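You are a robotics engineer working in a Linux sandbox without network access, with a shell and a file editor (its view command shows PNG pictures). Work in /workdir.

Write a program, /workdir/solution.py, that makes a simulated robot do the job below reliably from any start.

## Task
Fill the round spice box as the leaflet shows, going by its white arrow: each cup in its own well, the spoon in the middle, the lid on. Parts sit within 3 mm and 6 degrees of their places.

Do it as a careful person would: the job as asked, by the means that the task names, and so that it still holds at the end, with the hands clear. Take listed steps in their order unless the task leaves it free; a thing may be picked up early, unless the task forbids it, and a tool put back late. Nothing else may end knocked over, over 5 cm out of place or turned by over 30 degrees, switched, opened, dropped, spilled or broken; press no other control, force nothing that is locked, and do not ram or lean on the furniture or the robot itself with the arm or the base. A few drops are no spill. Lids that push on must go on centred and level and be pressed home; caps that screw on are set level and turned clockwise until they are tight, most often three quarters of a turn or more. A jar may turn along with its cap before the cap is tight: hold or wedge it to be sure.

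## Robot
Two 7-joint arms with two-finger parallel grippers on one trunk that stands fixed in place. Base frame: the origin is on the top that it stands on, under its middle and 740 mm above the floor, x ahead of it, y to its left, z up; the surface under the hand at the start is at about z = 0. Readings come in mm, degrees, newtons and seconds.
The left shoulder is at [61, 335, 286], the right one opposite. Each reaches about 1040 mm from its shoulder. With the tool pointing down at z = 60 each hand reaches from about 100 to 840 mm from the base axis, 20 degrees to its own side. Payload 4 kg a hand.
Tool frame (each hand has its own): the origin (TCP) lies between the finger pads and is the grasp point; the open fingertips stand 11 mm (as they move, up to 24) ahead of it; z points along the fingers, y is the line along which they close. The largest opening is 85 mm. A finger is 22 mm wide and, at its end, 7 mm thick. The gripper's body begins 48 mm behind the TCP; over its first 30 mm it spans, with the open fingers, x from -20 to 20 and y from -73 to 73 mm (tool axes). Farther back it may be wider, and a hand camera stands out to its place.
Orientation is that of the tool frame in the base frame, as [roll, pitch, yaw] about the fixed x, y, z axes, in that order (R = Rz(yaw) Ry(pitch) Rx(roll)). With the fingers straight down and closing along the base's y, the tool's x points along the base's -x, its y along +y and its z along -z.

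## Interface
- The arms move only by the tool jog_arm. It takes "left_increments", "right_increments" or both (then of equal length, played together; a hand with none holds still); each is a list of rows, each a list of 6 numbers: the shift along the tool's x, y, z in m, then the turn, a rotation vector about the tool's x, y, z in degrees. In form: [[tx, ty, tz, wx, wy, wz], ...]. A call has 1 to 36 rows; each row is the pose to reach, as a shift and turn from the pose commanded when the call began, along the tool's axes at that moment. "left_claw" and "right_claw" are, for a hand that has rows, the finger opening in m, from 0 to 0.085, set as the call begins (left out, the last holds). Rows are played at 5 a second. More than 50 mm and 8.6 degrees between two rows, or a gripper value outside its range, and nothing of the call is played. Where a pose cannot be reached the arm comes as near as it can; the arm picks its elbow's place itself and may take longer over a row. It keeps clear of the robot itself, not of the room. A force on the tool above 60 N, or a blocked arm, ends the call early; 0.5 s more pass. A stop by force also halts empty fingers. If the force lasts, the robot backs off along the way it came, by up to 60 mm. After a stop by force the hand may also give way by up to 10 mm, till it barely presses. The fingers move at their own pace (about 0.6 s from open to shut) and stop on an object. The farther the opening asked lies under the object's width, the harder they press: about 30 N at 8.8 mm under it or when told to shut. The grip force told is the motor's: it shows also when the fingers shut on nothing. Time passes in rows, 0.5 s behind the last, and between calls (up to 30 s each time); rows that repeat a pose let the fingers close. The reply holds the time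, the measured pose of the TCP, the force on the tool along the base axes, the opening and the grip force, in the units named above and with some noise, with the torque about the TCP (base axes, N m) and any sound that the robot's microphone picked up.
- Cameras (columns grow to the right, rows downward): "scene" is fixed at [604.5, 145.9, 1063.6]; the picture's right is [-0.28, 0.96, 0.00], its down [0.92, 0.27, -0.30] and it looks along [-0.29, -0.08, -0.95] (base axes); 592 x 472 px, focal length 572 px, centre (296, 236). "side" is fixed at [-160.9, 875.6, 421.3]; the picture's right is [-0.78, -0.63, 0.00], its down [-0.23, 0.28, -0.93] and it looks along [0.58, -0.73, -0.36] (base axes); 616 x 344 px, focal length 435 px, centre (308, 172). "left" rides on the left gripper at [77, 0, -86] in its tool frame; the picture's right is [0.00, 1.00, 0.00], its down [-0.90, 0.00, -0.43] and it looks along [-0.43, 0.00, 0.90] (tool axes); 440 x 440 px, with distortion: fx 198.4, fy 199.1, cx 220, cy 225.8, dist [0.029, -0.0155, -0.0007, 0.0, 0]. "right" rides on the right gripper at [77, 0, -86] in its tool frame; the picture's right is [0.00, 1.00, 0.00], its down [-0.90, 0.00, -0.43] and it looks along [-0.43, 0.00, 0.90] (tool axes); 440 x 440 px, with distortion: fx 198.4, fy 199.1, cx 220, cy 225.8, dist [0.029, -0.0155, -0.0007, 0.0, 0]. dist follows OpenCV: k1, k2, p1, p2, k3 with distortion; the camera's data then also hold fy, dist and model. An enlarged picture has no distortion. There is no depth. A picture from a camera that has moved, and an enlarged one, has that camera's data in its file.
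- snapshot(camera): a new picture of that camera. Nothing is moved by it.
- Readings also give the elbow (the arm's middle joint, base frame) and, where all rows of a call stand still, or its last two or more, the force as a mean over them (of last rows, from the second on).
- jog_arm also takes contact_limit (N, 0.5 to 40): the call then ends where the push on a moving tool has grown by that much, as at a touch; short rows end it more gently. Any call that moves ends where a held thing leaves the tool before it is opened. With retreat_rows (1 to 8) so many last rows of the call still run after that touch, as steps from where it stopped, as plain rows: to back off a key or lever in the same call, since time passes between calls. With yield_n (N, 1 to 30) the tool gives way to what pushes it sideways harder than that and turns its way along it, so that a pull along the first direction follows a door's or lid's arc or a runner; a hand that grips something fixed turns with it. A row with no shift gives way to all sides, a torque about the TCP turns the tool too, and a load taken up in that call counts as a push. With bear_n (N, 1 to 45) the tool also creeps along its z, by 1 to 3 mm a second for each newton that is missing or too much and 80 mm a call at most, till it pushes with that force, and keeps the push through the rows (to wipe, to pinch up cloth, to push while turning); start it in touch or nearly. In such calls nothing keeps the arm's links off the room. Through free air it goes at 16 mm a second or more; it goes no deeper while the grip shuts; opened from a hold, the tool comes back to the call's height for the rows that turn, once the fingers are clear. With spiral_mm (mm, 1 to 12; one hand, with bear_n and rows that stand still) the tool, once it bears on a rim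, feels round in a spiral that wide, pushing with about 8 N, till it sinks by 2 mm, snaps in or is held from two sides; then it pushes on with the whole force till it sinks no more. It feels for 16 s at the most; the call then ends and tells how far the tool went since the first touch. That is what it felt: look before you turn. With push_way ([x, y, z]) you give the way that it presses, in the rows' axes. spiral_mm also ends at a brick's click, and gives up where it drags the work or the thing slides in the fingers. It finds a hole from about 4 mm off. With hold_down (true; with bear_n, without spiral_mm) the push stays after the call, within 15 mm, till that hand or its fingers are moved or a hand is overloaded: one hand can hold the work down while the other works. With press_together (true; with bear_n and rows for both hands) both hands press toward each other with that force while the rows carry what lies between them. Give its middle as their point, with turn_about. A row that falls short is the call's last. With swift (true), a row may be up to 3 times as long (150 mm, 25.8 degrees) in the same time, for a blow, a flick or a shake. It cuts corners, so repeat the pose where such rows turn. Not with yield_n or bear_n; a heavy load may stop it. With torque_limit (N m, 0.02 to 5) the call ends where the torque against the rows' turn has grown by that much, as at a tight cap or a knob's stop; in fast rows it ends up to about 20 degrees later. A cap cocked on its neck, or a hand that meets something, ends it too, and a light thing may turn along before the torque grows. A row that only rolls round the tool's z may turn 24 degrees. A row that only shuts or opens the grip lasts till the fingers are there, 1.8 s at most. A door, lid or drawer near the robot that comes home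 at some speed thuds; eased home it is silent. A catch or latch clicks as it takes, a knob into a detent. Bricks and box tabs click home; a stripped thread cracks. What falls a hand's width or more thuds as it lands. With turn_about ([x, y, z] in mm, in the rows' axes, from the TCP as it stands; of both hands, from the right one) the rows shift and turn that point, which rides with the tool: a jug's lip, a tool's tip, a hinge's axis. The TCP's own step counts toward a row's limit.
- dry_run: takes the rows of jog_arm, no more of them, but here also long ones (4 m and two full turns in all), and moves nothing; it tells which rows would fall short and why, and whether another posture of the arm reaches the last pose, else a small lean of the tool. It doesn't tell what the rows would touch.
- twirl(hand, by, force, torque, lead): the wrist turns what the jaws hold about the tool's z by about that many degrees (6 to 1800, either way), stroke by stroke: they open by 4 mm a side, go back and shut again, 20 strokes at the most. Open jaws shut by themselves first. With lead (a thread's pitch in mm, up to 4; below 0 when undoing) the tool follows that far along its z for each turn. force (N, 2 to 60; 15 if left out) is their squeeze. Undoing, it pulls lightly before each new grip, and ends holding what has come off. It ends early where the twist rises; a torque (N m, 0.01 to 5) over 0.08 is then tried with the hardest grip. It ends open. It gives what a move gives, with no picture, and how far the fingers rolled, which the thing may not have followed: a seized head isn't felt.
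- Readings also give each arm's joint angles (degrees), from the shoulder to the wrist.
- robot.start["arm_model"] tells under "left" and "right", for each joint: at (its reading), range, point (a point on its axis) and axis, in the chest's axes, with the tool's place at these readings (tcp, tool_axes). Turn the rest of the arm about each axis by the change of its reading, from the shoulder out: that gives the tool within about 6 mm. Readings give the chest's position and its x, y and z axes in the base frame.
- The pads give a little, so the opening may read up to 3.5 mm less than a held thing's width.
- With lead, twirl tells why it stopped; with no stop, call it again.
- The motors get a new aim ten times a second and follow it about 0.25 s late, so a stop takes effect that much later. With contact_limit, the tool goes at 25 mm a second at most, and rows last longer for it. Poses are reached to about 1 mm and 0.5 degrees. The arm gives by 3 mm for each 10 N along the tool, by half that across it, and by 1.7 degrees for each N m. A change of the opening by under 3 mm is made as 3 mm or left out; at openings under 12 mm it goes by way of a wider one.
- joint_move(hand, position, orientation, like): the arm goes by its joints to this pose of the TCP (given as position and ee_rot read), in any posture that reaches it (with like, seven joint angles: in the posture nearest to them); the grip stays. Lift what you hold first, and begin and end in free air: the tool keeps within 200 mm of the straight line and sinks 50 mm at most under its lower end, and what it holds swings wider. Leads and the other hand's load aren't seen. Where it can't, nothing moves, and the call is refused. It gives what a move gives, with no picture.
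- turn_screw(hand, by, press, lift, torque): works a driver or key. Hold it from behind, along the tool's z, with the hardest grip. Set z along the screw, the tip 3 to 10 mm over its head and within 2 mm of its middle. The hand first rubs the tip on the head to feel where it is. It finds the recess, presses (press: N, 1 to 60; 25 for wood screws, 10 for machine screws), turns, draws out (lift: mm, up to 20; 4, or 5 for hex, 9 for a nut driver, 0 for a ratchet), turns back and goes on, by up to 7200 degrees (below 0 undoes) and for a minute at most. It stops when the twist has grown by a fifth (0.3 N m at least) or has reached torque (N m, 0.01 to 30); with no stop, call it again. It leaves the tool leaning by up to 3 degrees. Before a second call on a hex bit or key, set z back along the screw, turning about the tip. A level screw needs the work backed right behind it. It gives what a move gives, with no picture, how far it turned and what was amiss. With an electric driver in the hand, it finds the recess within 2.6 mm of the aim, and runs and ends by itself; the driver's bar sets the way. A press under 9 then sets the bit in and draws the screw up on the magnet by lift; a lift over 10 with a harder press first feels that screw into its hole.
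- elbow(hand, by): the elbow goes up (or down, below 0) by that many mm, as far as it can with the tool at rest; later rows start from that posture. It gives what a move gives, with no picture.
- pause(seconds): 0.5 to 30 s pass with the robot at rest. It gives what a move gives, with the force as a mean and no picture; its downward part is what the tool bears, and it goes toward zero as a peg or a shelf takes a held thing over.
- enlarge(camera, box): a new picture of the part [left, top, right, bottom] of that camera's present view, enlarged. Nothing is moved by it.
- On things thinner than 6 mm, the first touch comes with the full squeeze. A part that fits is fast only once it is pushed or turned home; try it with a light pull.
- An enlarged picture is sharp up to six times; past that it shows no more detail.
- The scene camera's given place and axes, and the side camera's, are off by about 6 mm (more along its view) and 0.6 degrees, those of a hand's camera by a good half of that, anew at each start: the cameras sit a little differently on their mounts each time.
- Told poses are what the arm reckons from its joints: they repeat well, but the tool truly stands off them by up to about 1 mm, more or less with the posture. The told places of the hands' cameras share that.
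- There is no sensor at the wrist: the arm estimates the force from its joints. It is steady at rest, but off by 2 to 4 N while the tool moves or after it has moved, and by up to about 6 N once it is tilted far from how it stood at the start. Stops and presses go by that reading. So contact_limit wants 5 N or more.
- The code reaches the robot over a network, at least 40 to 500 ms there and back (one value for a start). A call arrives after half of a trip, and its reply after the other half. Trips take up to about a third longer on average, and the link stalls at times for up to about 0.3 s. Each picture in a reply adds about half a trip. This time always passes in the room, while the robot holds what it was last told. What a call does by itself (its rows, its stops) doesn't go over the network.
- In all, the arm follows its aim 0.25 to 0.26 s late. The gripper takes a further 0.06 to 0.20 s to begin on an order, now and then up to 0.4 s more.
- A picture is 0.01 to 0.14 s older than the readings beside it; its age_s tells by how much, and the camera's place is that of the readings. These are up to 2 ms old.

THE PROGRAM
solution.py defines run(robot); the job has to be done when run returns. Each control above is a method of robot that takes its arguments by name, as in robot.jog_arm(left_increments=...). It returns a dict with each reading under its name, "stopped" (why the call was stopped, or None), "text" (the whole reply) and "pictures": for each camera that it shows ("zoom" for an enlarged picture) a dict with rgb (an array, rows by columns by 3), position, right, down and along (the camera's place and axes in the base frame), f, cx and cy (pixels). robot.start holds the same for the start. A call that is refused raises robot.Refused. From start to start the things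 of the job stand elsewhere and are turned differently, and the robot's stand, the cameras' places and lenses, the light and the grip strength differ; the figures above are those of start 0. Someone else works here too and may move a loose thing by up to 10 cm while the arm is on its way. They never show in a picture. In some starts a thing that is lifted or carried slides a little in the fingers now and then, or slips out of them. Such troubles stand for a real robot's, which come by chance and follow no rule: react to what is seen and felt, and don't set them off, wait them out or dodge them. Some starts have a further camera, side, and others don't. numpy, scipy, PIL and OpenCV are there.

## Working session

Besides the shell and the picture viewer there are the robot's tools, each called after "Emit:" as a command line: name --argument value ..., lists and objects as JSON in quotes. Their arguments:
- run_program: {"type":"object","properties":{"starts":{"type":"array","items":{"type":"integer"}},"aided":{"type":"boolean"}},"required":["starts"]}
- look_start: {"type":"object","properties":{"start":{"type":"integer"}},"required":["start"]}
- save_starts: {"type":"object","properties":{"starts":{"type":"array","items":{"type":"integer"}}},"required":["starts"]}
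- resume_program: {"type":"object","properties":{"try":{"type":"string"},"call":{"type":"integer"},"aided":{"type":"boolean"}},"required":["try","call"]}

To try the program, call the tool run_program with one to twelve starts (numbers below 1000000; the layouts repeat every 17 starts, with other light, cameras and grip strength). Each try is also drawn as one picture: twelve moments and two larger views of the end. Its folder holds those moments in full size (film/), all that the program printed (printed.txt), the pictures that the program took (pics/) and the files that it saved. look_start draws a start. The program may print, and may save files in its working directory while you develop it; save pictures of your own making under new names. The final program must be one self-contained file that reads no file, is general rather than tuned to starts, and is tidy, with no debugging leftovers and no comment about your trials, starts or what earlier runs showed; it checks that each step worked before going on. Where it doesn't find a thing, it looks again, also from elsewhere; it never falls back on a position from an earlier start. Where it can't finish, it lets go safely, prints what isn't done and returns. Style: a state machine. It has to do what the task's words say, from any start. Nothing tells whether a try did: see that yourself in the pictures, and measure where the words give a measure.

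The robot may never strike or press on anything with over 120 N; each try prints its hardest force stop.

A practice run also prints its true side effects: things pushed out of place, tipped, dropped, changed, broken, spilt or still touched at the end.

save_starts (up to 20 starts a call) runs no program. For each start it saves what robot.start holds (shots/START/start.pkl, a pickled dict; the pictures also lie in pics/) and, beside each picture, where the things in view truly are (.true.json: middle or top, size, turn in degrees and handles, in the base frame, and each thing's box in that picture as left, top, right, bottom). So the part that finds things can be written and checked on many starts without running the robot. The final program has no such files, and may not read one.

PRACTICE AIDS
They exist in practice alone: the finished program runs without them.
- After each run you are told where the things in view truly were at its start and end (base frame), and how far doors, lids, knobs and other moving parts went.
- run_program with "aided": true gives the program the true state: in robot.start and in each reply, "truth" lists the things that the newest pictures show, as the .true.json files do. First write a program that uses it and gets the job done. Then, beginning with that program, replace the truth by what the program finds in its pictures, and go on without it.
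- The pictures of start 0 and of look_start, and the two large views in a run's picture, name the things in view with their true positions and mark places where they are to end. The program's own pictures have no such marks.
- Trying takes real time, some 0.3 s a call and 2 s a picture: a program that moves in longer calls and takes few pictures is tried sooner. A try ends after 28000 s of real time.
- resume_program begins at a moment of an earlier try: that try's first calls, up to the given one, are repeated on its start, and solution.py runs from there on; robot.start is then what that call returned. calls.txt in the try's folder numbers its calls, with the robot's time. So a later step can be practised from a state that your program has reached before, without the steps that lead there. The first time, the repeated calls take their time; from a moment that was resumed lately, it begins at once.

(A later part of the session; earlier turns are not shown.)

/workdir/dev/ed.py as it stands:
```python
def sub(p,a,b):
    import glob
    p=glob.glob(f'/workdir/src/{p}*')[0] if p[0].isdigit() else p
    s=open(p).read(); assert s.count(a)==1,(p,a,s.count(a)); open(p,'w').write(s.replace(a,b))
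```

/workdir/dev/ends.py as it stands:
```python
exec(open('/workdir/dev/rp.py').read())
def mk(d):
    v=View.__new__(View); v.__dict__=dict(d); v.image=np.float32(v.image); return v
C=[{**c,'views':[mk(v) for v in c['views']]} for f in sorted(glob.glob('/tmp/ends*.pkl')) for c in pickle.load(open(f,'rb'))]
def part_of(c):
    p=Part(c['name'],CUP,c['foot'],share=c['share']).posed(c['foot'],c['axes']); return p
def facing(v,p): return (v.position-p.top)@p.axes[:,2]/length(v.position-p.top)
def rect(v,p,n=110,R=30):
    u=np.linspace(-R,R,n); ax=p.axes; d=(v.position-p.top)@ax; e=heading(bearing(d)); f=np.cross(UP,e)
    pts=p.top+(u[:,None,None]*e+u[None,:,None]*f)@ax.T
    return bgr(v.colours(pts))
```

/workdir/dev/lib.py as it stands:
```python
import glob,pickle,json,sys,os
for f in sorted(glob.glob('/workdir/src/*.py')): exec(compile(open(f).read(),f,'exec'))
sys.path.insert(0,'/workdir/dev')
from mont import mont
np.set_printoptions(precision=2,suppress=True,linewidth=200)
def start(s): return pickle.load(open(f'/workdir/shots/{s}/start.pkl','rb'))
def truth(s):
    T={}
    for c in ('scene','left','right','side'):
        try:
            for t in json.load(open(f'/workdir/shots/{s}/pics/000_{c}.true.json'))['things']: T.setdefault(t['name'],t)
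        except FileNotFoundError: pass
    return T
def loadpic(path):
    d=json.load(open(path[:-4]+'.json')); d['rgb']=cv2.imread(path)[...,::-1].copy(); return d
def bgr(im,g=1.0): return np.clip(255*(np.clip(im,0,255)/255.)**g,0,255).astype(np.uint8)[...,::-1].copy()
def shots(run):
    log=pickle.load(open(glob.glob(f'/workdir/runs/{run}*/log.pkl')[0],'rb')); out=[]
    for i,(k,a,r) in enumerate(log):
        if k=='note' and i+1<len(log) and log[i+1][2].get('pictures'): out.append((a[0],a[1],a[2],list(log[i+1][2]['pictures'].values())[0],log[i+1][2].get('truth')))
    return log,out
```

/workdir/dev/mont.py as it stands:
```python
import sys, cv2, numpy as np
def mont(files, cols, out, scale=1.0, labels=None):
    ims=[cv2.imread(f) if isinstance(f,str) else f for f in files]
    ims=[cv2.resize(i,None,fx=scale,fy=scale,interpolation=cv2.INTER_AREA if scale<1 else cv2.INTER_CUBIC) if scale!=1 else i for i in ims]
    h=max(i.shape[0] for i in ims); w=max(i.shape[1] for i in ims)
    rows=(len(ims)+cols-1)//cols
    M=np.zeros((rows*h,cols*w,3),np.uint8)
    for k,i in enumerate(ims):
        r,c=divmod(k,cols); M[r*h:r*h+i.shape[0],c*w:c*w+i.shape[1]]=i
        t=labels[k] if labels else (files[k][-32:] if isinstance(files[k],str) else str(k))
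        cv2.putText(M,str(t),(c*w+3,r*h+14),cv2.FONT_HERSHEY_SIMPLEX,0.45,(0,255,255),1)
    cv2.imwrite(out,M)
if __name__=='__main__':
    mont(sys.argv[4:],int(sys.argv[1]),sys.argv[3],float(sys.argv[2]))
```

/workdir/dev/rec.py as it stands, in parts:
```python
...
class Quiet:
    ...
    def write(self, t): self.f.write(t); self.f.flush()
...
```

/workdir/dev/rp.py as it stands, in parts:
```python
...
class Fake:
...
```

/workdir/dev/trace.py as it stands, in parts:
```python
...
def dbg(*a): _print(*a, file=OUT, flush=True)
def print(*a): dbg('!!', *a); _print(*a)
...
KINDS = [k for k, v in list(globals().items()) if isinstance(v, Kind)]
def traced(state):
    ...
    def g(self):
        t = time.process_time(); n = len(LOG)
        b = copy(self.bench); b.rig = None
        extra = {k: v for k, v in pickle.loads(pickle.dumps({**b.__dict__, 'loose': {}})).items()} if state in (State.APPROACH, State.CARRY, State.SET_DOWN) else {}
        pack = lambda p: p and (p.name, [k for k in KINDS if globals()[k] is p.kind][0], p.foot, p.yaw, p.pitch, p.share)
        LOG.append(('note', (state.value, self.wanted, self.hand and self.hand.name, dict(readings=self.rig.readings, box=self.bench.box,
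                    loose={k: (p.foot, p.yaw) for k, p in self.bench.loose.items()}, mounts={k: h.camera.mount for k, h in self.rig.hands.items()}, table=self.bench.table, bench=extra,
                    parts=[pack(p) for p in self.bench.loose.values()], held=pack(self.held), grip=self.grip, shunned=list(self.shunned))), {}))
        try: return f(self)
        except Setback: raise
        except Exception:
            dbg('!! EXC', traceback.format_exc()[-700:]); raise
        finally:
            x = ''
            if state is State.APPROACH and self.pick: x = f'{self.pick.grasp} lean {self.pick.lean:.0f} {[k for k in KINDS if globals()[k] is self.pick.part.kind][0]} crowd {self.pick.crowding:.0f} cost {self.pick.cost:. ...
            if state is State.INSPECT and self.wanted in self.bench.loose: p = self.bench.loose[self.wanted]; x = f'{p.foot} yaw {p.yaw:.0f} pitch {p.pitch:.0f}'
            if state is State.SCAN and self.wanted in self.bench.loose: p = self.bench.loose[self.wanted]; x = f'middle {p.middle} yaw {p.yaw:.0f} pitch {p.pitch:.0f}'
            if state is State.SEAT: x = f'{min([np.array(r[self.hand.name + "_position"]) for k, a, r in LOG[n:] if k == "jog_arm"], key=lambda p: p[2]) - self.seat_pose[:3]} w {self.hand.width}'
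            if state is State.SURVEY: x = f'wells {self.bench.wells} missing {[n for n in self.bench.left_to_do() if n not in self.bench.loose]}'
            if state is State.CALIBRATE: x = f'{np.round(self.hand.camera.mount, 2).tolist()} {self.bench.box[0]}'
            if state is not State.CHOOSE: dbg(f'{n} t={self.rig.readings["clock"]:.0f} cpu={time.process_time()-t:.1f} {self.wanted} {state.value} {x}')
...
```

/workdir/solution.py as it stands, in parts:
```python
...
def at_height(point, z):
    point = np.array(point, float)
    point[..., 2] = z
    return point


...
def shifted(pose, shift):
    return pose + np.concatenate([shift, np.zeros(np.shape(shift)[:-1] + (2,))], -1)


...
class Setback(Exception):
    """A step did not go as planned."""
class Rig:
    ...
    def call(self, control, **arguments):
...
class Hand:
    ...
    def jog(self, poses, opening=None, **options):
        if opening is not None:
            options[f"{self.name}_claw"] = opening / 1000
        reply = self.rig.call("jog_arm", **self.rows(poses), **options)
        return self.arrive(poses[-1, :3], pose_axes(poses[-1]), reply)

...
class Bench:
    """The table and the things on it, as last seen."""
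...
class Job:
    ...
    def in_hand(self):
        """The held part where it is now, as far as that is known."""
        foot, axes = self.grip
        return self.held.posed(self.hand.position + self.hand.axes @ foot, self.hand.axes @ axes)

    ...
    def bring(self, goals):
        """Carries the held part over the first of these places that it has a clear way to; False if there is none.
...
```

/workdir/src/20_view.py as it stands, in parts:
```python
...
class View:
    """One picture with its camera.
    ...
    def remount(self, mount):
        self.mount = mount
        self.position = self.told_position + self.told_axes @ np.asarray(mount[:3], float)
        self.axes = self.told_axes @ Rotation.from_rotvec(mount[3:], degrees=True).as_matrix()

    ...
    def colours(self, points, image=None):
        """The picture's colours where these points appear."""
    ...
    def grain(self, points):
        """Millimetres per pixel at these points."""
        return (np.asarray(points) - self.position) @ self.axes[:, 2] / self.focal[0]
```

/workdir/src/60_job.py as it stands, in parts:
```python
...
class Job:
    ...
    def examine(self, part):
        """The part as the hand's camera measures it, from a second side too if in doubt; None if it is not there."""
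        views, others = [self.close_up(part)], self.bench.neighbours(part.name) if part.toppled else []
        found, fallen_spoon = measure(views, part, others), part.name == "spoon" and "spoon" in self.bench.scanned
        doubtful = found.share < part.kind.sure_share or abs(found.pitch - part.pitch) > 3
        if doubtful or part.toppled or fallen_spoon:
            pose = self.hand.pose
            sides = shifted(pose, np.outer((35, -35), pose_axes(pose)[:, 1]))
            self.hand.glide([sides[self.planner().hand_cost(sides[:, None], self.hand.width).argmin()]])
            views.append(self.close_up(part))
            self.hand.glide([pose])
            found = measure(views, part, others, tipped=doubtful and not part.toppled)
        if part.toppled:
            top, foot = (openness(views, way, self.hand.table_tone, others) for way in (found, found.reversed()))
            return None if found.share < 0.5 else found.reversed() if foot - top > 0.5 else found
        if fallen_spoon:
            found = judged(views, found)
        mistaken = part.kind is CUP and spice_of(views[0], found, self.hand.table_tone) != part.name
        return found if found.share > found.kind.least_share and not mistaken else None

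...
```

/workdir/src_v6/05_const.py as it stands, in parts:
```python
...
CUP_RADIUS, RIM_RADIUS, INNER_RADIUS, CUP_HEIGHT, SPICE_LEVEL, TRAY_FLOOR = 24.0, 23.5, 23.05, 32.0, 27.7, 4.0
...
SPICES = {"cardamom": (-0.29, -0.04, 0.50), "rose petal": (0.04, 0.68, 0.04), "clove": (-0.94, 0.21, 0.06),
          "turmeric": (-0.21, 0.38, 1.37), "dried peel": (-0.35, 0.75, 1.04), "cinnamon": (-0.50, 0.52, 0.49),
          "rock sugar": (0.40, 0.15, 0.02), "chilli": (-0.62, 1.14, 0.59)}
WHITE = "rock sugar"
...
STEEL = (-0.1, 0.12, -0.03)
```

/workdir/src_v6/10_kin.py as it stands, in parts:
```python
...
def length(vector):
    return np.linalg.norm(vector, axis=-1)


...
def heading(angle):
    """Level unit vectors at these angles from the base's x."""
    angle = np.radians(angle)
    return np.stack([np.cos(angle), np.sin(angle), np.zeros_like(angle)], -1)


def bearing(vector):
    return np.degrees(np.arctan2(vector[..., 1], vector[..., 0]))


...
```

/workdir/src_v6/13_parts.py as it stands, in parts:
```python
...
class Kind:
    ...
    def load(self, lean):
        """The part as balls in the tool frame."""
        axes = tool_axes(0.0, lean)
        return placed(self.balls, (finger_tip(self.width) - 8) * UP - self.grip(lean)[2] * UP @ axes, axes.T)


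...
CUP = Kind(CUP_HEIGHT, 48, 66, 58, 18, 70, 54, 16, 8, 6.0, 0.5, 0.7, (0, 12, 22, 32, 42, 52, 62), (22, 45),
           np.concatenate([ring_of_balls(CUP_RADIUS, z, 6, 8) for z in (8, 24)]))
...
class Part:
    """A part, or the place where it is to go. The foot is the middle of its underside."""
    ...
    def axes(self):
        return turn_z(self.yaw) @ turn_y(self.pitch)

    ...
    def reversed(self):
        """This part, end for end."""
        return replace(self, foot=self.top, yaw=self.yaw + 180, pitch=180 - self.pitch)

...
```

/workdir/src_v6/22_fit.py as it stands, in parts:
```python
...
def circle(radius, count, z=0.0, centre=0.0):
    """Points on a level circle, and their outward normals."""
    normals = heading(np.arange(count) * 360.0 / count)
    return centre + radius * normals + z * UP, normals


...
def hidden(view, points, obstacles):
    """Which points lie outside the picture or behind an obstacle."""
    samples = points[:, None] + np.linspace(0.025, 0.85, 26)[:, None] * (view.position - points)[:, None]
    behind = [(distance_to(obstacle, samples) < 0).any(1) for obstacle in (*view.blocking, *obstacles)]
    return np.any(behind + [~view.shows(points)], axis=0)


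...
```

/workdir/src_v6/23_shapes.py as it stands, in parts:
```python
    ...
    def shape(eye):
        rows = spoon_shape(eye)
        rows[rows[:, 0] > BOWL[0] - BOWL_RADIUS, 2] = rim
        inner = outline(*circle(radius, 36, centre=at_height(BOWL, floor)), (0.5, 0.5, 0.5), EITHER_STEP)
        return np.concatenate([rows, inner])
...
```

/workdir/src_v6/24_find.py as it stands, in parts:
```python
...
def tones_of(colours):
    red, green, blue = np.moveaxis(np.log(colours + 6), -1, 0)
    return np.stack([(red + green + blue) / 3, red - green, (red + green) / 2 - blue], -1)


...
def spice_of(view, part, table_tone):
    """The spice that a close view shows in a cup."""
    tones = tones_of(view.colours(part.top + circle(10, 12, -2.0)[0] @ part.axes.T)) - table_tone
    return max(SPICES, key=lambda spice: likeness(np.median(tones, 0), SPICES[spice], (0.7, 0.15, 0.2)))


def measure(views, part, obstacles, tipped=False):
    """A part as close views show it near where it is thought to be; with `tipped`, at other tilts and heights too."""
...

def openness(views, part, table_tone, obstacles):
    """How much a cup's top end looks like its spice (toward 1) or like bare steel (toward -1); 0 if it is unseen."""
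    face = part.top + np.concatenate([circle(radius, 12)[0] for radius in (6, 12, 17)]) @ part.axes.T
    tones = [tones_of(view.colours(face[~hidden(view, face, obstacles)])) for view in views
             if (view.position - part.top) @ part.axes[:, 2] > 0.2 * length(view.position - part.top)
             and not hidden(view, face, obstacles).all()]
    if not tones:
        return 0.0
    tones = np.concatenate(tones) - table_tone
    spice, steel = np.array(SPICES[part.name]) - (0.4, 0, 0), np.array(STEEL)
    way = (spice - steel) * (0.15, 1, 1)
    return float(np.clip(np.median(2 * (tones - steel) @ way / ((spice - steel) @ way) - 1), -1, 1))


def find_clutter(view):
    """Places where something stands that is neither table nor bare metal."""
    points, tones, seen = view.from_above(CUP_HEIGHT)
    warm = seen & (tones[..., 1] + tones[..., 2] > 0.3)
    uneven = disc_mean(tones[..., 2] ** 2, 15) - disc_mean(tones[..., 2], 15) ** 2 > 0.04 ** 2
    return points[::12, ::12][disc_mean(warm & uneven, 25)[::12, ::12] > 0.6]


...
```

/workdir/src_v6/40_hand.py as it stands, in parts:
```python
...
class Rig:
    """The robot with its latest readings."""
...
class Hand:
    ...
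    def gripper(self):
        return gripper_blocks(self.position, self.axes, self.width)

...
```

View /workdir/pics/m.png

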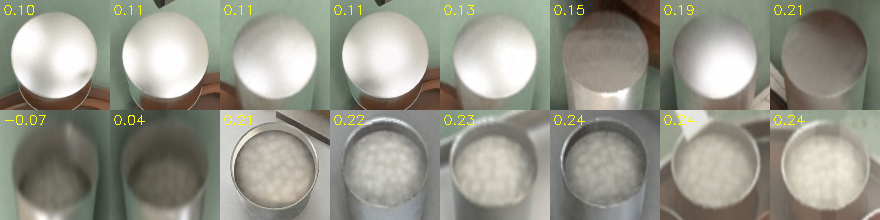

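```bash
cd /workdir; export OMP_NUM_THREADS=1; cat > /tmp/c.py <<'E'
exec(open('/workdir/dev/ends.py').read())
rows=[]
R=np.linspace(8,21.5,14)
for c in C:
    p=part_of(c)
    for end,q in (('top',p),('foot',p.reversed())):
        for v in c['views']:
            face=q.top+np.concatenate([circle(r,12)[0] for r in (6,12,22)])@q.axes.T
            if facing(v,q)>0.2 and not hidden(v,face,[]).any():
                eye=(v.position-q.foot)@q.axes
                n=heading(bearing(eye)+180+np.linspace(-50,50,15))
                T=tones_of(v.colours(q.top+(R[:,None,None]*n)@q.axes.T))
                lab='foot' if end=='foot' else 'white' if c['name']==WHITE else 'col'
                o=openness([v],q,c['tone'],[]) if c['tone'] is not None else np.nan
                rows.append((lab,c['run'],c['i'],c['name'],facing(v,q),v.grain(q.top),T,o,rect(v,q)))
pickle.dump(rows,open('/tmp/rows.pkl','wb'))
E
python /tmp/c.py; cat > /tmp/d.py <<'E'
exec(open('/workdir/dev/lib.py').read())
rows=pickle.load(open('/tmp/rows.pkl','rb')); np.set_printoptions(precision=3)
R=np.linspace(8,21.5,14)
def res(P,d): return np.std(P-np.polyval(np.polyfit(R,P,d),R))
F={'lin':lambda T:res(np.median(T[...,0],1),1),'quad':lambda T:res(np.median(T[...,0],1),2),
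   'linmean':lambda T:res(np.mean(T[...,0],1),1),
   'd2':lambda T:np.abs(np.median(T[6:,:,0]-2*T[3:-3,:,0]+T[:-6,:,0],1)).max(),
   'd2b':lambda T:np.abs(np.median(T[8:,:,0]-2*T[4:-4,:,0]+T[:-8,:,0],1)).max(),
   'd2c':lambda T:np.abs(np.median(T[4:,:,0]-2*T[2:-2,:,0]+T[:-4,:,0],1)).max()}
for k,f in F.items():
    for lab in ('foot','white','col'):
        v=np.sort([f(r[6]) for r in rows if r[0]==lab]); print(k,lab,v[:6],np.round(np.median(v),3),v[-6:])
for lab in ('foot','white','col'):
    for w in (0,1):
        v=np.sort([r[7] for r in rows if r[0]==lab and (r[3]==WHITE)==w and r[7]==r[7]])
        if len(v): print('colour',lab,w,len(v),v[:6],np.median(v),v[-6:])
E
python /tmp/d.py
```

```text
lin foot [0.002 0.003 0.003 0.004 0.004 0.004] 0.01 [0.024 0.024 0.028 0.03  0.039 0.079]
lin white [0.008 0.019 0.036 0.041 0.042 0.048] 0.079 [0.112 0.112 0.114 0.115 0.118 0.162]
lin col [0.012 0.018 0.019 0.02  0.021 0.024] 0.083 [0.17  0.173 0.176 0.189 0.203 0.33 ]
quad foot [0.002 0.002 0.002 0.002 0.002 0.003] 0.007 [0.017 0.019 0.02  0.021 0.025 0.057]
quad white [0.007 0.014 0.015 0.017 0.017 0.019] 0.052 [0.099 0.101 0.101 0.102 0.111 0.118]
quad col [0.008 0.012 0.014 0.015 0.017 0.018] 0.05 [0.122 0.131 0.134 0.159 0.167 0.203]
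linmean foot [0.001 0.001 0.002 0.003 0.003 0.003] 0.008 [0.019 0.019 0.02  0.022 0.051 0.058]
linmean white [0.018 0.02  0.044 0.046 0.05  0.052] 0.077 [0.102 0.105 0.106 0.108 0.11  0.144]
linmean col [0.006 0.012 0.016 0.016 0.02  0.021] 0.076 [0.149 0.15  0.151 0.16  0.175 0.358]
d2 foot [0.007 0.008 0.009 0.009 0.011 0.011] 0.026 [0.066 0.067 0.074 0.119 0.166 0.202]
d2 white [0.04  0.068 0.124 0.129 0.136 0.146] 0.27 [0.491 0.507 0.53  0.621 0.733 0.79 ]
d2 col [0.045 0.057 0.06  0.062 0.062 0.079] 0.321 [0.709 0.746 0.753 0.763 0.975 1.172]
d2b foot [0.008 0.009 0.011 0.011 0.012 0.012] 0.033 [0.084 0.091 0.094 0.113 0.231 0.268]
d2b white [0.048 0.097 0.168 0.18  0.199 0.202] 0.3 [0.494 0.531 0.555 0.566 0.568 0.825]
d2b col [0.029 0.04  0.053 0.064 0.064 0.076] 0.342 [0.728 0.758 0.786 0.793 0.967 1.336]
d2c foot [0.005 0.006 0.007 0.007 0.008 0.008] 0.018 [0.048 0.05  0.055 0.091 0.105 0.253]
d2c white [0.018 0.034 0.087 0.094 0.096 0.097] 0.252 [0.554 0.559 0.587 0.599 0.615 0.639]
d2c col [0.024 0.032 0.038 0.039 0.047 0.048] 0.256 [0.675 0.681 0.719 0.734 0.807 0.863]
colour foot 0 53 [-1. -1. -1. -1. -1. -1.] -0.9892548512372215 [-0.79  -0.757 -0.581 -0.558 -0.537  0.792]
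colour foot 1 22 [-1.    -1.    -0.541 -0.161 -0.014  0.058] 1.0 [1. 1. 1. 1. 1. 1.]
colour white 1 69 [-0.907 -0.636  1.     1.     1.     1.   ] 1.0 [1. 1. 1. 1. 1. 1.]
colour col 0 61 [-0.098  0.272  0.357  0.366  0.708  0.725] 0.9977620123598099 [1. 1. 1. 1. 1. 1.]
```

```bash
cd /workdir; export OMP_NUM_THREADS=1; cat > /tmp/e.py <<'E'
exec(open('/workdir/dev/ed.py').read())
sub('24', '''def openness(views, part, table_tone, obstacles):
    """How much a cup's top end looks like its spice (toward 1) or like bare steel (toward -1); 0 if it is unseen."""
    face = part.top + np.concatenate([circle(radius, 12)[0] for radius in (6, 12, 17)]) @ part.axes.T
    tones = [tones_of(view.colours(face[~hidden(view, face, obstacles)])) for view in views
             if (view.position - part.top) @ part.axes[:, 2] > 0.2 * length(view.position - part.top)
             and not hidden(view, face, obstacles).all()]
    if not tones:
        return 0.0
    tones = np.concatenate(tones) - table_tone
    spice, steel = np.array(SPICES[part.name]) - (0.4, 0, 0), np.array(STEEL)
    way = (spice - steel) * (0.15, 1, 1)
    return float(np.clip(np.median(2 * (tones - steel) @ way / ((spice - steel) @ way) - 1), -1, 1))
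''', '''def hollowness(view, part, obstacles):
    """Whether a cup's top end shows an inner wall (toward 1) or shades evenly out to its far edge (toward -1)."""
    radii, near = np.linspace(8, 21.5, 14), bearing((view.position - part.top) @ part.axes)
    spokes = part.top + radii[:, None] * heading(near + np.linspace(130, 230, 15))[:, None] @ part.axes.T
    spokes = spokes[~hidden(view, spokes.reshape(-1, 3), obstacles).reshape(spokes.shape[:2]).any(1)]
    if len(spokes) < 5:
        return 0.0
    light = tones_of(view.colours(spokes))[..., 0].mean(0)
    bend = np.std(light - np.polyval(np.polyfit(radii, light, 1), radii))
    return np.clip(np.log2(bend / 0.028 + 1e-6), -1, 1)


def openness(views, part, table_tone, obstacles):
    """How much a cup's top end looks like its spice (toward 1) or like bare steel (toward -1); 0 if it is unseen."""
    facings = np.array([(view.position - part.top) @ part.axes[:, 2] / length(view.position - part.top)
                        for view in views])
    views, facings = [view for view, facing in zip(views, facings) if facing > 0.2], facings[facings > 0.2]
    if part.name == WHITE:
        return facings ** 2 @ [hollowness(view, part, obstacles) for view in views] / max(facings @ facings, 0.3)
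    face = part.top + np.concatenate([circle(radius, 12)[0] for radius in (6, 12, 17)]) @ part.axes.T
    tones = [tone for view in views for tone in tones_of(view.colours(face[~hidden(view, face, obstacles)]))]
    if not tones:
        return 0.0
    spice, steel = np.array(SPICES[part.name]) - (0.4, 0, 0), np.array(STEEL)
    way = (spice - steel) * (0.15, 1, 1)
    return np.clip(np.median(2 * (tones - table_tone - steel) @ way / ((spice - steel) @ way) - 1), -1, 1)
''')
sub('60', '''        mistaken = part.kind is CUP and spice_of(views[0], found, self.hand.table_tone) != part.name
''', '''        mistaken = part.kind is CUP and (spice_of(views[0], found, self.hand.table_tone) != part.name
                                         or openness(views, found, self.hand.table_tone, others) < -0.3)
''')
E
python /tmp/e.py; cat > /tmp/f.py <<'E'
exec(open('/workdir/dev/ends.py').read())
for c in C:
    p=part_of(c); t=c['tone']
    if t is None: continue
    o=[round(float(openness(c['views'],q,t,[])),2) for q in (p,p.reversed())]
    w=[round(float(openness(c['views'],replace(q,name=WHITE),t,[])),2) for q in (p,p.reversed())]
    if o[0]-o[1]<0.9 or (c['name']==WHITE and c['kind']=='lying') or w[1]>-0.3 and w[1]!=0: print(c['kind'],c['run'],c['i'],c['name'],len(c['views']),f'{p.pitch:.0f}',o,w)
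    if p.pitch>140 and len(c['views'])<3:
        q=replace(p.reversed(),name=WHITE); m=measure(c['views'],q,[]); print('   as white upright: share',round(m.share,2),spice_of(c['views'][0],m,t),openness(c['views'],m,t,[]))
E
python /tmp/f.py; cat dev/inj_path.py dev/inj_slip.py
```

```text
white 016_start11 57 rock sugar 4 0 [0.37, 0.0] [0.37, 0.0]
white 016_start11 178 rock sugar 4 0 [0.37, 0.0] [0.37, 0.0]
white 016_start7 41 rock sugar 4 0 [0.36, 0.0] [0.36, 0.0]
lying 017_start2 145 turmeric 2 91 [0.81, 0.0] [0.87, 0.0]
white 017_start20 71 rock sugar 4 0 [0.36, 0.0] [0.36, 0.0]
white 017_start20 94 rock sugar 4 0 [0.37, 0.0] [0.37, 0.0]
lying 017_start26 134 clove 2 90 [0.77, 0.0] [0.39, 0.0]
lying 017_start26 229 turmeric 2 91 [0.0, 0.0] [0.0, 0.0]
white 021_start217 146 rock sugar 4 0 [0.0, 0.0] [0.0, 0.0]
lying 021_start217 167 clove 2 91 [0.89, 0.0] [0.96, 0.0]
white 021_start217 687 rock sugar 4 0 [0.8, 0.0] [0.8, 0.0]
white 025_start332 332 rock sugar 4 0 [0.17, 0.0] [0.17, 0.0]
lying 025_start332 355 chilli 2 91 [0.82, 0.0] [0.85, 0.0]
lying 026_start334 115 rose petal 4 89 [0.71, -1.0] [-0.08, -0.29]
lying 032_start366 63 cardamom 2 91 [0.0, 0.0] [0.0, 0.0]
lying 032_start367 43 cardamom 4 89 [0.0, -0.86] [0.0, -0.9]
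lying 032_start367 463 rock sugar 4 135 [0.0, -0.95] [0.0, -0.95]
lying 032_start367 487 rock sugar 2 137 [0.0, -0.73] [0.0, -0.73]
lying 032_start367 496 rock sugar 2 137 [0.0, -0.9] [0.0, -0.9]
lying 032_start369 42 cardamom 4 88 [0.0, -0.83] [0.0, -1.0]
lying 033_start366 184 clove 4 91 [1.0, -1.0] [0.59, -0.27]
lying 033_start366 581 rock sugar 4 89 [-0.15, 0.81] [-0.15, 0.81]
lying 033_start366 603 rock sugar 2 89 [0.0, 0.0] [0.0, 0.0]
lying 033_start366 634 rock sugar 4 91 [-0.43, -0.56] [-0.43, -0.56]
lying 033_start366 658 rock sugar 2 91 [0.0, 0.0] [0.0, 0.0]
lying 033_start368 63 cardamom 2 90 [0.0, 0.0] [0.0, 0.0]
   as white upright: share 0.44 rock sugar -1.0
lying 033_start369 243 clove 2 91 [0.82, 0.0] [-0.05, 0.0]
white 033_start370 112 rock sugar 4 0 [0.16, 0.0] [0.16, 0.0]
lying 033_start370 136 clove 2 60 [0.36, 0.0] [0.49, 0.0]
white 033_start370 239 rock sugar 4 0 [0.3, 0.0] [0.3, 0.0]
lying 033_start370 409 cinnamon 4 91 [1.0, 0.79] [0.55, 0.41]
lying 033_start370 434 cinnamon 2 91 [0.0, 0.0] [0.0, 0.0]
lying 033_start370 667 cinnamon 4 90 [0.88, 0.0] [1.0, 0.0]
lying 033_start370 691 cinnamon 2 91 [0.0, 0.0] [0.0, 0.0]
lying 033_start371 148 clove 2 90 [0.0, 0.0] [0.0, 0.0]
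lying 033_start371 542 chilli 2 151 [0.0, 0.0] [0.0, 0.0]
   as white upright: share 0.33 rock sugar 0.0
lying 040_start406 206 cinnamon 4 88 [-0.1, -0.69] [-0.01, -0.76]
lying 040_start406 227 cinnamon 2 89 [0.84, 0.0] [1.0, 0.0]
white 040_start406 384 rock sugar 4 0 [0.28, 0.0] [0.28, 0.0]
lying 044_start161 255 rock sugar 4 147 [0.0, -1.0] [0.0, -1.0]
lying 044_start161 273 rock sugar 2 147 [0.0, -1.0] [0.0, -1.0]
   as white upright: share 0.39 rock sugar -1.0
lying 044_start161 283 rock sugar 4 148 [0.0, -1.0] [0.0, -1.0]
lying 044_start161 300 rock sugar 2 147 [0.0, -1.0] [0.0, -1.0]
   as white upright: share 0.42 rock sugar -1.0

def inject():
    """Lets the spoon go while it moves along its planned way from where it first lay."""
    rng = np.random.default_rng(); done = Counter(); bring = Job.bring; first = {}
    def truth(self):
        r = self.rig.call('snapshot', camera='scene'); r2 = self.rig.call('snapshot', camera=self.hand.name)
        key = {'spoon': 'spice spoon', 'lid': 'clear lid'}.get(self.wanted, self.wanted + ' cup'); box = self.bench.box[0]
        return ' '.join(f"{[round(c) for c in t['centre']]} r {length((t['centre'] - box)[:2]):.0f} tilt {t.get('tilt')}" for t in [t for t in r.get('truth', []) + r2.get('truth', []) if t['name'] == key][-1:])
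    def dropping(self, goals):
        name, hand = self.wanted, self.hand
        if done[name] >= WHICH.get(name, 0) or done['bad'] >= 2 or not self.held.placeable or sys._getframe(1).f_code.co_name != 'carry': return bring(self, goals)
        done[name] += 1
        if name in first and not bring(self, [replace(first[name], foot=at_height(first[name].foot, 50))]): return bring(self, goals)
        first.setdefault(name, self.in_hand())
        def glide(corners, stride=22.0, opening=None):
            del hand.glide
            steps = hand.steps(corners, stride); r = length(steps[:, :2] - self.bench.box[0][:2])
            k = max(np.abs(r - rng.uniform(*SPAN)).argmin() - 2, 1)
            hand.jog(np.concatenate([steps[:k], steps[[k - 1]]]))
            hand.jog(steps[k:k + 5], self.held.kind.release + 8)
            for key in [key for key in self.visits if key[0] == name]: del self.visits[key]
            t = truth(self); done['bad'] += int(t.split()[-1]) > 60
            raise Setback(f'DROP{done[name]} to ' + t)
        hand.glide = glide
        try: return bring(self, goals)
        finally: hand.__dict__.pop('glide', None)
    Job.bring = dropping
    finish = Job.finish
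    def finishing(self):
        self.wanted = 'spoon'; print('end spoon', truth(self)); return finish(self)
    Job.finish = finishing
    release = Job.set_down
    def set_down(self):
        kind = [k for k in KINDS if globals()[k] is self.held.kind][0]; r = release(self); print('set down', kind, truth(self)); return r
    Job.set_down = set_down
WHICH, SPAN = {'spoon': 7}, (30, 90)


def inject():
    """Lets parts go while they move, several times each, on the way that was planned from where they first lay."""
    rng = np.random.default_rng(); done = Counter(); bring = Job.bring; first = {}
    def truth(self):
        r = self.rig.call('snapshot', camera='scene'); r2 = self.rig.call('snapshot', camera=self.hand.name)
        key = {'spoon': 'spice spoon', 'lid': 'clear lid'}.get(self.wanted, self.wanted + ' cup')
        return ' '.join(f"{[round(c) for c in t['centre']]} tilt {t.get('tilt')}" for t in [t for t in r.get('truth', []) + r2.get('truth', []) if t['name'] == key][-1:])
    def dropping(self, goals):
        name, hand = self.wanted, self.hand
        if done[name] >= WHICH.get(name, 0) or not self.held.placeable or sys._getframe(1).f_code.co_name != 'carry': return bring(self, goals)
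        done[name] += 1
        start = first.setdefault(name, self.in_hand()); goal = goals[0]
        share = rng.uniform(*SPAN)
        spot = Part(name, goal.kind, at_height(start.foot + share * (goal.foot - start.foot) + rng.normal(0, 6, 3), 50), start.yaw + share * wrapped(goal.yaw - start.yaw))
        if not bring(self, [spot]): return bring(self, goals)
        way = (goal.foot - start.foot) * (1, 1, 0); way /= length(way); before = truth(self)
        hand.glide([shifted(hand.pose, -66 * way)])
        hand.jog(shifted(hand.pose, np.outer([20, 42, 64, 86, 100], way)), self.held.kind.release + 8)
        for key in [key for key in self.visits if key[0] == name]: del self.visits[key]
        raise Setback(f'DROP{done[name]} from {before[-8:]} to ' + truth(self))
    Job.bring = dropping
    finish = Job.finish
    def finishing(self):
        self.wanted = 'spoon'; print('end spoon', truth(self)); return finish(self)
    Job.finish = finishing
WHICH, SPAN = {'spoon': 6, 'lid': 3}, (0.45, 1.0)
```

```bash
cd /workdir; export OMP_NUM_THREADS=1; cat > /tmp/g.py <<'E'
exec(open('/workdir/dev/ends.py').read())
np.set_printoptions(precision=3)
def bend(view,part,base,k,arc,deg=1):
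    eye=(view.position-part.top)@part.axes; wall=(CUP_HEIGHT-SPICE_LEVEL)*length(eye[:2])/eye[2]
    steps=np.linspace(0,min(base+k*wall,30),14)
    lanes=part.top+(steps[:,None]*heading(bearing(eye))-21.5*heading(bearing(eye)+np.linspace(-arc,arc,13))[:,None])@part.axes.T
    light=tones_of(view.colours(lanes))[...,0].mean(0)
    return np.std(light-np.polyval(np.polyfit(steps,light,deg),steps))
rows=[]
for c in C:
    p=part_of(c)
    if c['run']=='033_start366' and c['i'] in(581,603): p=p.reversed()
    for end,q in (('top',p),('foot',p.reversed())):
        for v in c['views']:
            face=q.top+np.concatenate([circle(r,12)[0] for r in (6,12,22)])@q.axes.T
            if facing(v,q)>0.2 and not hidden(v,face,[]).any():
                rows.append(('foot' if end=='foot' else 'white' if c['name']==WHITE else 'col',v,q))
for par in [(13.5,0,40),(10,1,40),(8,1,40),(6,1.3,40),(8,1,25),(6,1,40),(5,1.5,30)]:
    print(par)
    for lab in ('foot','white','col'):
        v=np.sort([bend(r[1],r[2],*par) for r in rows if r[0]==lab]); print('  ',lab,v[:5],np.round(np.median(v),3),v[-5:])
E
python /tmp/g.py
```

```text
(13.5, 0, 40)
   foot [0.001 0.001 0.001 0.002 0.002] 0.008 [0.023 0.026 0.027 0.031 0.047]
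   white [0.008 0.012 0.039 0.04  0.044] 0.073 [0.105 0.106 0.111 0.116 0.146]
   col [0.008 0.011 0.013 0.018 0.019] 0.086 [0.16  0.171 0.179 0.186 0.343]
(10, 1, 40)
   foot [0.001 0.001 0.002 0.002 0.002] 0.01 [0.03  0.03  0.03  0.037 0.064]
   white [0.035 0.036 0.038 0.038 0.045] 0.072 [0.107 0.111 0.112 0.125 0.132]
   col [0.021 0.023 0.027 0.03  0.033] 0.114 [0.18  0.182 0.193 0.271 0.45 ]
(8, 1, 40)
   foot [0.001 0.001 0.001 0.002 0.002] 0.008 [0.026 0.026 0.028 0.033 0.051]
   white [0.02  0.022 0.024 0.031 0.034] 0.063 [0.115 0.13  0.13  0.137 0.138]
   col [0.019 0.021 0.027 0.031 0.034] 0.097 [0.166 0.167 0.201 0.22  0.429]
(6, 1.3, 40)
   foot [0.001 0.001 0.001 0.002 0.002] 0.008 [0.026 0.026 0.027 0.033 0.057]
   white [0.011 0.019 0.02  0.025 0.026] 0.064 [0.128 0.13  0.133 0.138 0.14 ]
   col [0.017 0.023 0.029 0.031 0.033] 0.1 [0.181 0.183 0.189 0.201 0.439]
(8, 1, 25)
   foot [0.001 0.002 0.002 0.002 0.002] 0.008 [0.031 0.032 0.035 0.037 0.057]
   white [0.021 0.022 0.028 0.036 0.039] 0.069 [0.122 0.135 0.139 0.139 0.16 ]
   col [0.012 0.024 0.031 0.032 0.032] 0.1 [0.182 0.193 0.208 0.209 0.407]
(6, 1, 40)
   foot [0.001 0.001 0.001 0.002 0.002] 0.006 [0.022 0.022 0.027 0.028 0.047]
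   white [0.011 0.011 0.016 0.018 0.025] 0.058 [0.129 0.135 0.14  0.146 0.148]
   col [0.017 0.018 0.027 0.028 0.031] 0.088 [0.153 0.167 0.183 0.211 0.386]
(5, 1.5, 30)
   foot [0.001 0.001 0.002 0.002 0.002] 0.007 [0.029 0.031 0.035 0.039 0.073]
   white [0.013 0.015 0.02  0.021 0.022] 0.068 [0.138 0.139 0.143 0.145 0.15 ]
   col [0.015 0.03  0.031 0.032 0.033] 0.108 [0.192 0.211 0.217 0.226 0.423]
```

```bash
cd /workdir; export OMP_NUM_THREADS=1; cat > /tmp/e.py <<'E'
exec(open('/workdir/dev/ed.py').read())
s=open('/workdir/src/24_find.py').read()
a=s.index('def hollowness'); b=s.index('def find_clutter')
s=s[:a]+'''def hollowness(view, part, obstacles):
    """Whether a cup's top end shows an inner wall (toward 1) or shades evenly out to its far edge (toward -1)."""
    eye = (view.position - part.top) @ part.axes
    steps = np.linspace(0, 10 + (CUP_HEIGHT - SPICE_LEVEL) * length(eye[:2]) / eye[2], 14)
    far_edge = -21.5 * heading(bearing(eye) + np.linspace(-40, 40, 13))
    lanes = part.top + (far_edge[:, None] + steps[:, None] * heading(bearing(eye))) @ part.axes.T
    lanes = lanes[~hidden(view, lanes.reshape(-1, 3), obstacles).reshape(lanes.shape[:2]).any(1)]
    if len(lanes) < 5:
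        return 0.0
    light = tones_of(view.colours(lanes))[..., 0].mean(0)
    bend = np.std(light - np.polyval(np.polyfit(steps, light, 1), steps))
    return np.clip(np.log2(bend / 0.03 + 1e-6), -1, 1)


def openness(views, part, table_tone, obstacles):
    """How much a cup's top end looks open (toward 1) or like its steel foot (toward -1); 0 if it is unseen.

    Both the inner wall and the spice's colour tell, except that the white spice has the colour of the steel.
    """
    views = [view for view in views
             if (view.position - part.top) @ part.axes[:, 2] > 0.2 * length(view.position - part.top)]
    hollow = np.clip(sum(hollowness(view, part, obstacles) for view in views), -1, 1)
    face = part.top + np.concatenate([circle(radius, 12)[0] for radius in (6, 12, 17)]) @ part.axes.T
    tones = [tone for view in views for tone in tones_of(view.colours(face[~hidden(view, face, obstacles)]))]
    if part.name == WHITE or not tones:
        return hollow
    spice, steel = np.array(SPICES[part.name]) - (0.4, 0, 0), np.array(STEEL)
    way = (spice - steel) * (0.15, 1, 1)
    coloured = np.median(2 * (tones - table_tone - steel) @ way / ((spice - steel) @ way) - 1)
    return 0.6 * np.clip(coloured, -1, 1) + 0.4 * hollow


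'''+s[b:]
open('/workdir/src/24_find.py','w').write(s)
sub('60', '''        mistaken = part.kind is CUP and (spice_of(views[0], found, self.hand.table_tone) != part.name
                                         or openness(views, found, self.hand.table_tone, others) < -0.3)
''', '''        mistaken = part.kind is CUP and spice_of(views[0], found, self.hand.table_tone) != part.name
        mistaken |= part.name == WHITE and openness(views, found, self.hand.table_tone, others) < -0.5
''')
E
python /tmp/e.py; python /tmp/f.py; cat > /tmp/h.py <<'E'
exec(open('/workdir/dev/rp.py').read())
out=[]
for f in sorted(glob.glob('runs/0[34]*/log.pkl'))[int(sys.argv[1])::2]:
    log=pickle.load(open(f,'rb')); rig=Rig(Fake(log[0][2])); st=None; last={}; T={}
    for i,(k,ar,r) in enumerate(log):
        if k=='note': st=ar; continue
        if k=='start': continue
        if 'left_position' in r: rig.readings=r
        if k=='enlarge' and st[1]==WHITE and st[0] in('inspect','verify') and WHITE in st[3]['loose']:
            h=rig.hands[ar['camera']]; h.camera.remount(st[3]['mounts'][h.name]); v=View(r['pictures']['zoom'],h.camera.mount,h.gripper())
            if v.focal[0]<300: continue
            p=measure([v],Part(WHITE,CUP,st[3]['loose'][WHITE][0]),[])
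            if p.share>0.5 and not p.pitch: out.append((round(float(hollowness(v,p,[])),2),f[5:17],st[0],round(p.share,2)))
print(len(out),sorted(out)[:8])
E
python /tmp/h.py 0 & python /tmp/h.py 1; wait
```

```text
lying 017_start2 145 turmeric 2 91 [0.89, 0.0] [1.0, 0.0]
lying 017_start26 134 clove 2 90 [0.45, 0.0] [-0.04, 0.0]
lying 017_start26 229 turmeric 2 91 [0.0, 0.0] [0.0, 0.0]
lying 021_start217 146 clove 4 90 [1.0, -0.47] [1.0, 0.02]
white 021_start217 146 rock sugar 4 0 [0.0, 0.0] [0.0, 0.0]
lying 025_start332 332 chilli 4 90 [0.0, -0.8] [0.0, -0.5]
lying 025_start332 355 chilli 2 91 [0.89, 0.0] [1.0, 0.0]
lying 032_start366 63 cardamom 2 91 [0.0, 0.0] [0.0, 0.0]
lying 032_start367 463 rock sugar 4 135 [0.0, -1.0] [0.0, -1.0]
lying 032_start367 487 rock sugar 2 137 [0.0, -1.0] [0.0, -1.0]
lying 032_start367 496 rock sugar 2 137 [0.0, -1.0] [0.0, -1.0]
lying 033_start366 581 rock sugar 4 89 [-1.0, 1.0] [-1.0, 1.0]
lying 033_start366 603 rock sugar 2 89 [0.0, 0.0] [0.0, 0.0]
lying 033_start366 634 rock sugar 4 91 [1.0, -0.84] [1.0, -0.84]
lying 033_start366 658 rock sugar 2 91 [0.0, 0.0] [0.0, 0.0]
lying 033_start368 63 cardamom 2 90 [0.0, 0.0] [0.0, 0.0]
   as white upright: share 0.44 rock sugar -1.0
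lying 033_start369 243 clove 2 91 [0.89, 0.0] [1.0, 0.0]
white 033_start369 471 rock sugar 1 0 [0.35, 0.0] [0.35, 0.0]
lying 033_start370 136 clove 2 60 [0.16, 0.0] [-0.14, 0.0]
lying 033_start370 409 cinnamon 4 91 [0.86, 0.87] [0.65, 1.0]
lying 033_start370 434 cinnamon 2 91 [0.0, 0.0] [0.0, 0.0]
lying 033_start370 691 cinnamon 2 91 [0.0, 0.0] [0.0, 0.0]
lying 033_start371 148 clove 2 90 [0.0, 0.0] [0.0, 0.0]
lying 033_start371 542 chilli 2 151 [0.0, 0.0] [0.0, 0.0]
   as white upright: share 0.33 rock sugar 0
white 040_start406 293 rock sugar 1 0 [0.78, 0.0] [0.78, 0.0]
white 040_start403 210 rock sugar 1 0 [0.65, 0.0] [0.65, 0.0]
lying 044_start161 255 rock sugar 4 147 [0.0, -1.0] [0.0, -1.0]
lying 044_start161 273 rock sugar 2 147 [0.0, -1.0] [0.0, -1.0]
   as white upright: share 0.39 rock sugar -1.0
lying 044_start161 283 rock sugar 4 148 [0.0, -1.0] [0.0, -1.0]
lying 044_start161 300 rock sugar 2 147 [0.0, -1.0] [0.0, -1.0]
   as white upright: share 0.42 rock sugar -1.0
59 [(-1.0, '032_start367', 'verify', 0.53), (-1.0, '032_start367', 'verify', 0.58), (0.48, '034_start114', 'inspect', 0.93), (0.57, '034_start114', 'verify', 1.0), (0.65, '040_start403', 'inspect', 0.89), (0.69, '031_start365', 'inspect', 0.91), (0.92, '040_start403', 'verify', 0.98), (0.95, '031_start365', 'verify', 0.94)]
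63 [(0.37, '033_start369', 'inspect', 0.84), (0.74, '040_start406', 'verify', 1.0), (0.75, '034_start117', 'inspect', 0.88), (0.77, '040_start406', 'inspect', 0.8), (0.8, '034_start115', 'inspect', 0.8), (0.81, '031_start364', 'inspect', 0.89), (0.9, '037_start119', 'inspect', 0.92), (0.96, '034_start117', 'verify', 1.0)]
```

```bash
cd /workdir; cat src/*.py > solution_v8.py; awk 'length>120' solution_v8.py | wc -l; cat > dev/inj_edge.py <<'E'


def inject():
    """Lets a cup go while it moves along its planned way over the box's edge, again and again."""
    rng = np.random.default_rng(); done = Counter(); bring = Job.bring; first = {}
    order = ORDERS[rng.integers(len(ORDERS))]; victim = order[-1]
    Bench.left_to_do = lambda self: [n for n in (*order, *[n for n in SPICES if n not in order], 'spoon', 'lid') if n not in self.seated] if victim not in self.seated else []
    def truth(self):
        r = self.rig.call('snapshot', camera='scene'); r2 = self.rig.call('snapshot', camera=self.hand.name)
        key = self.wanted + ' cup'; box = self.bench.box[0]
        return ' '.join(f"{[round(c) for c in t['centre']]} r {length((t['centre'] - box)[:2]):.0f} tilt {t.get('tilt', 0)}" for t in [t for t in r.get('truth', []) + r2.get('truth', []) if t['name'] == key][-1:])
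    def dropping(self, goals):
        name, hand = self.wanted, self.hand
        if name != victim or done[name] >= MOST or done['bad'] >= BAD or self.rig.readings['clock'] > LATEST or not self.held.placeable or sys._getframe(1).f_code.co_name != 'carry': return bring(self, goals)
        done[name] += 1
        if name in first:
            away = first[name].foot - self.bench.box[0]; away *= (1, 1, 0)
            if not bring(self, [replace(first[name], foot=at_height(self.bench.box[0] + away / length(away) * min(length(away), 220), 50))]): return bring(self, goals)
        first.setdefault(name, self.in_hand())
        def glide(corners, stride=22.0, opening=None):
            del hand.glide
            steps = hand.steps(corners, stride); r = length(steps[:, :2] + (self.in_hand().foot - hand.position)[:2] - self.bench.box[0][:2])
            want = rng.uniform(*SPAN); k = int(np.argmax(r < want)) if (r < want).any() else len(r) - 1
            k = max(k - 2, 1); steps = shifted(steps, (steps[k] - steps[k - 1])[:3] * rng.uniform(-0.5, 0.5))
            hand.glide([steps[j] for j in (*range(0, k - 1, 3), k - 1)])
            hand.jog(steps[k:k + 5], self.held.kind.release + 8)
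            for key in [key for key in self.visits if key[0] == name]: del self.visits[key]
            t = truth(self); done['bad'] += bool(t) and int(t.split()[-1]) > 45
            raise Setback(f'DROP{done[name]} to ' + t)
        hand.glide = glide
        try: return bring(self, goals)
        finally: hand.__dict__.pop('glide', None)
    Job.bring = dropping
    finish = Job.finish
    def finishing(self):
        print('end', truth(self)); return finish(self)
    Job.finish = finishing
    release = Job.set_down
    def set_down(self):
        kind = [k for k in KINDS if globals()[k] is self.held.kind][0]; r = release(self); dbg('set down', kind, truth(self)); return r
    Job.set_down = set_down
ORDERS, SPAN, MOST, BAD, LATEST = [('cinnamon', WHITE)], (100, 135), 9, 3, 650
E
cat src/*.py dev/trace.py dev/inj_edge.py > solution.py; python -c "import ast;ast.parse(open('solution.py').read())"
```

```text
0
```

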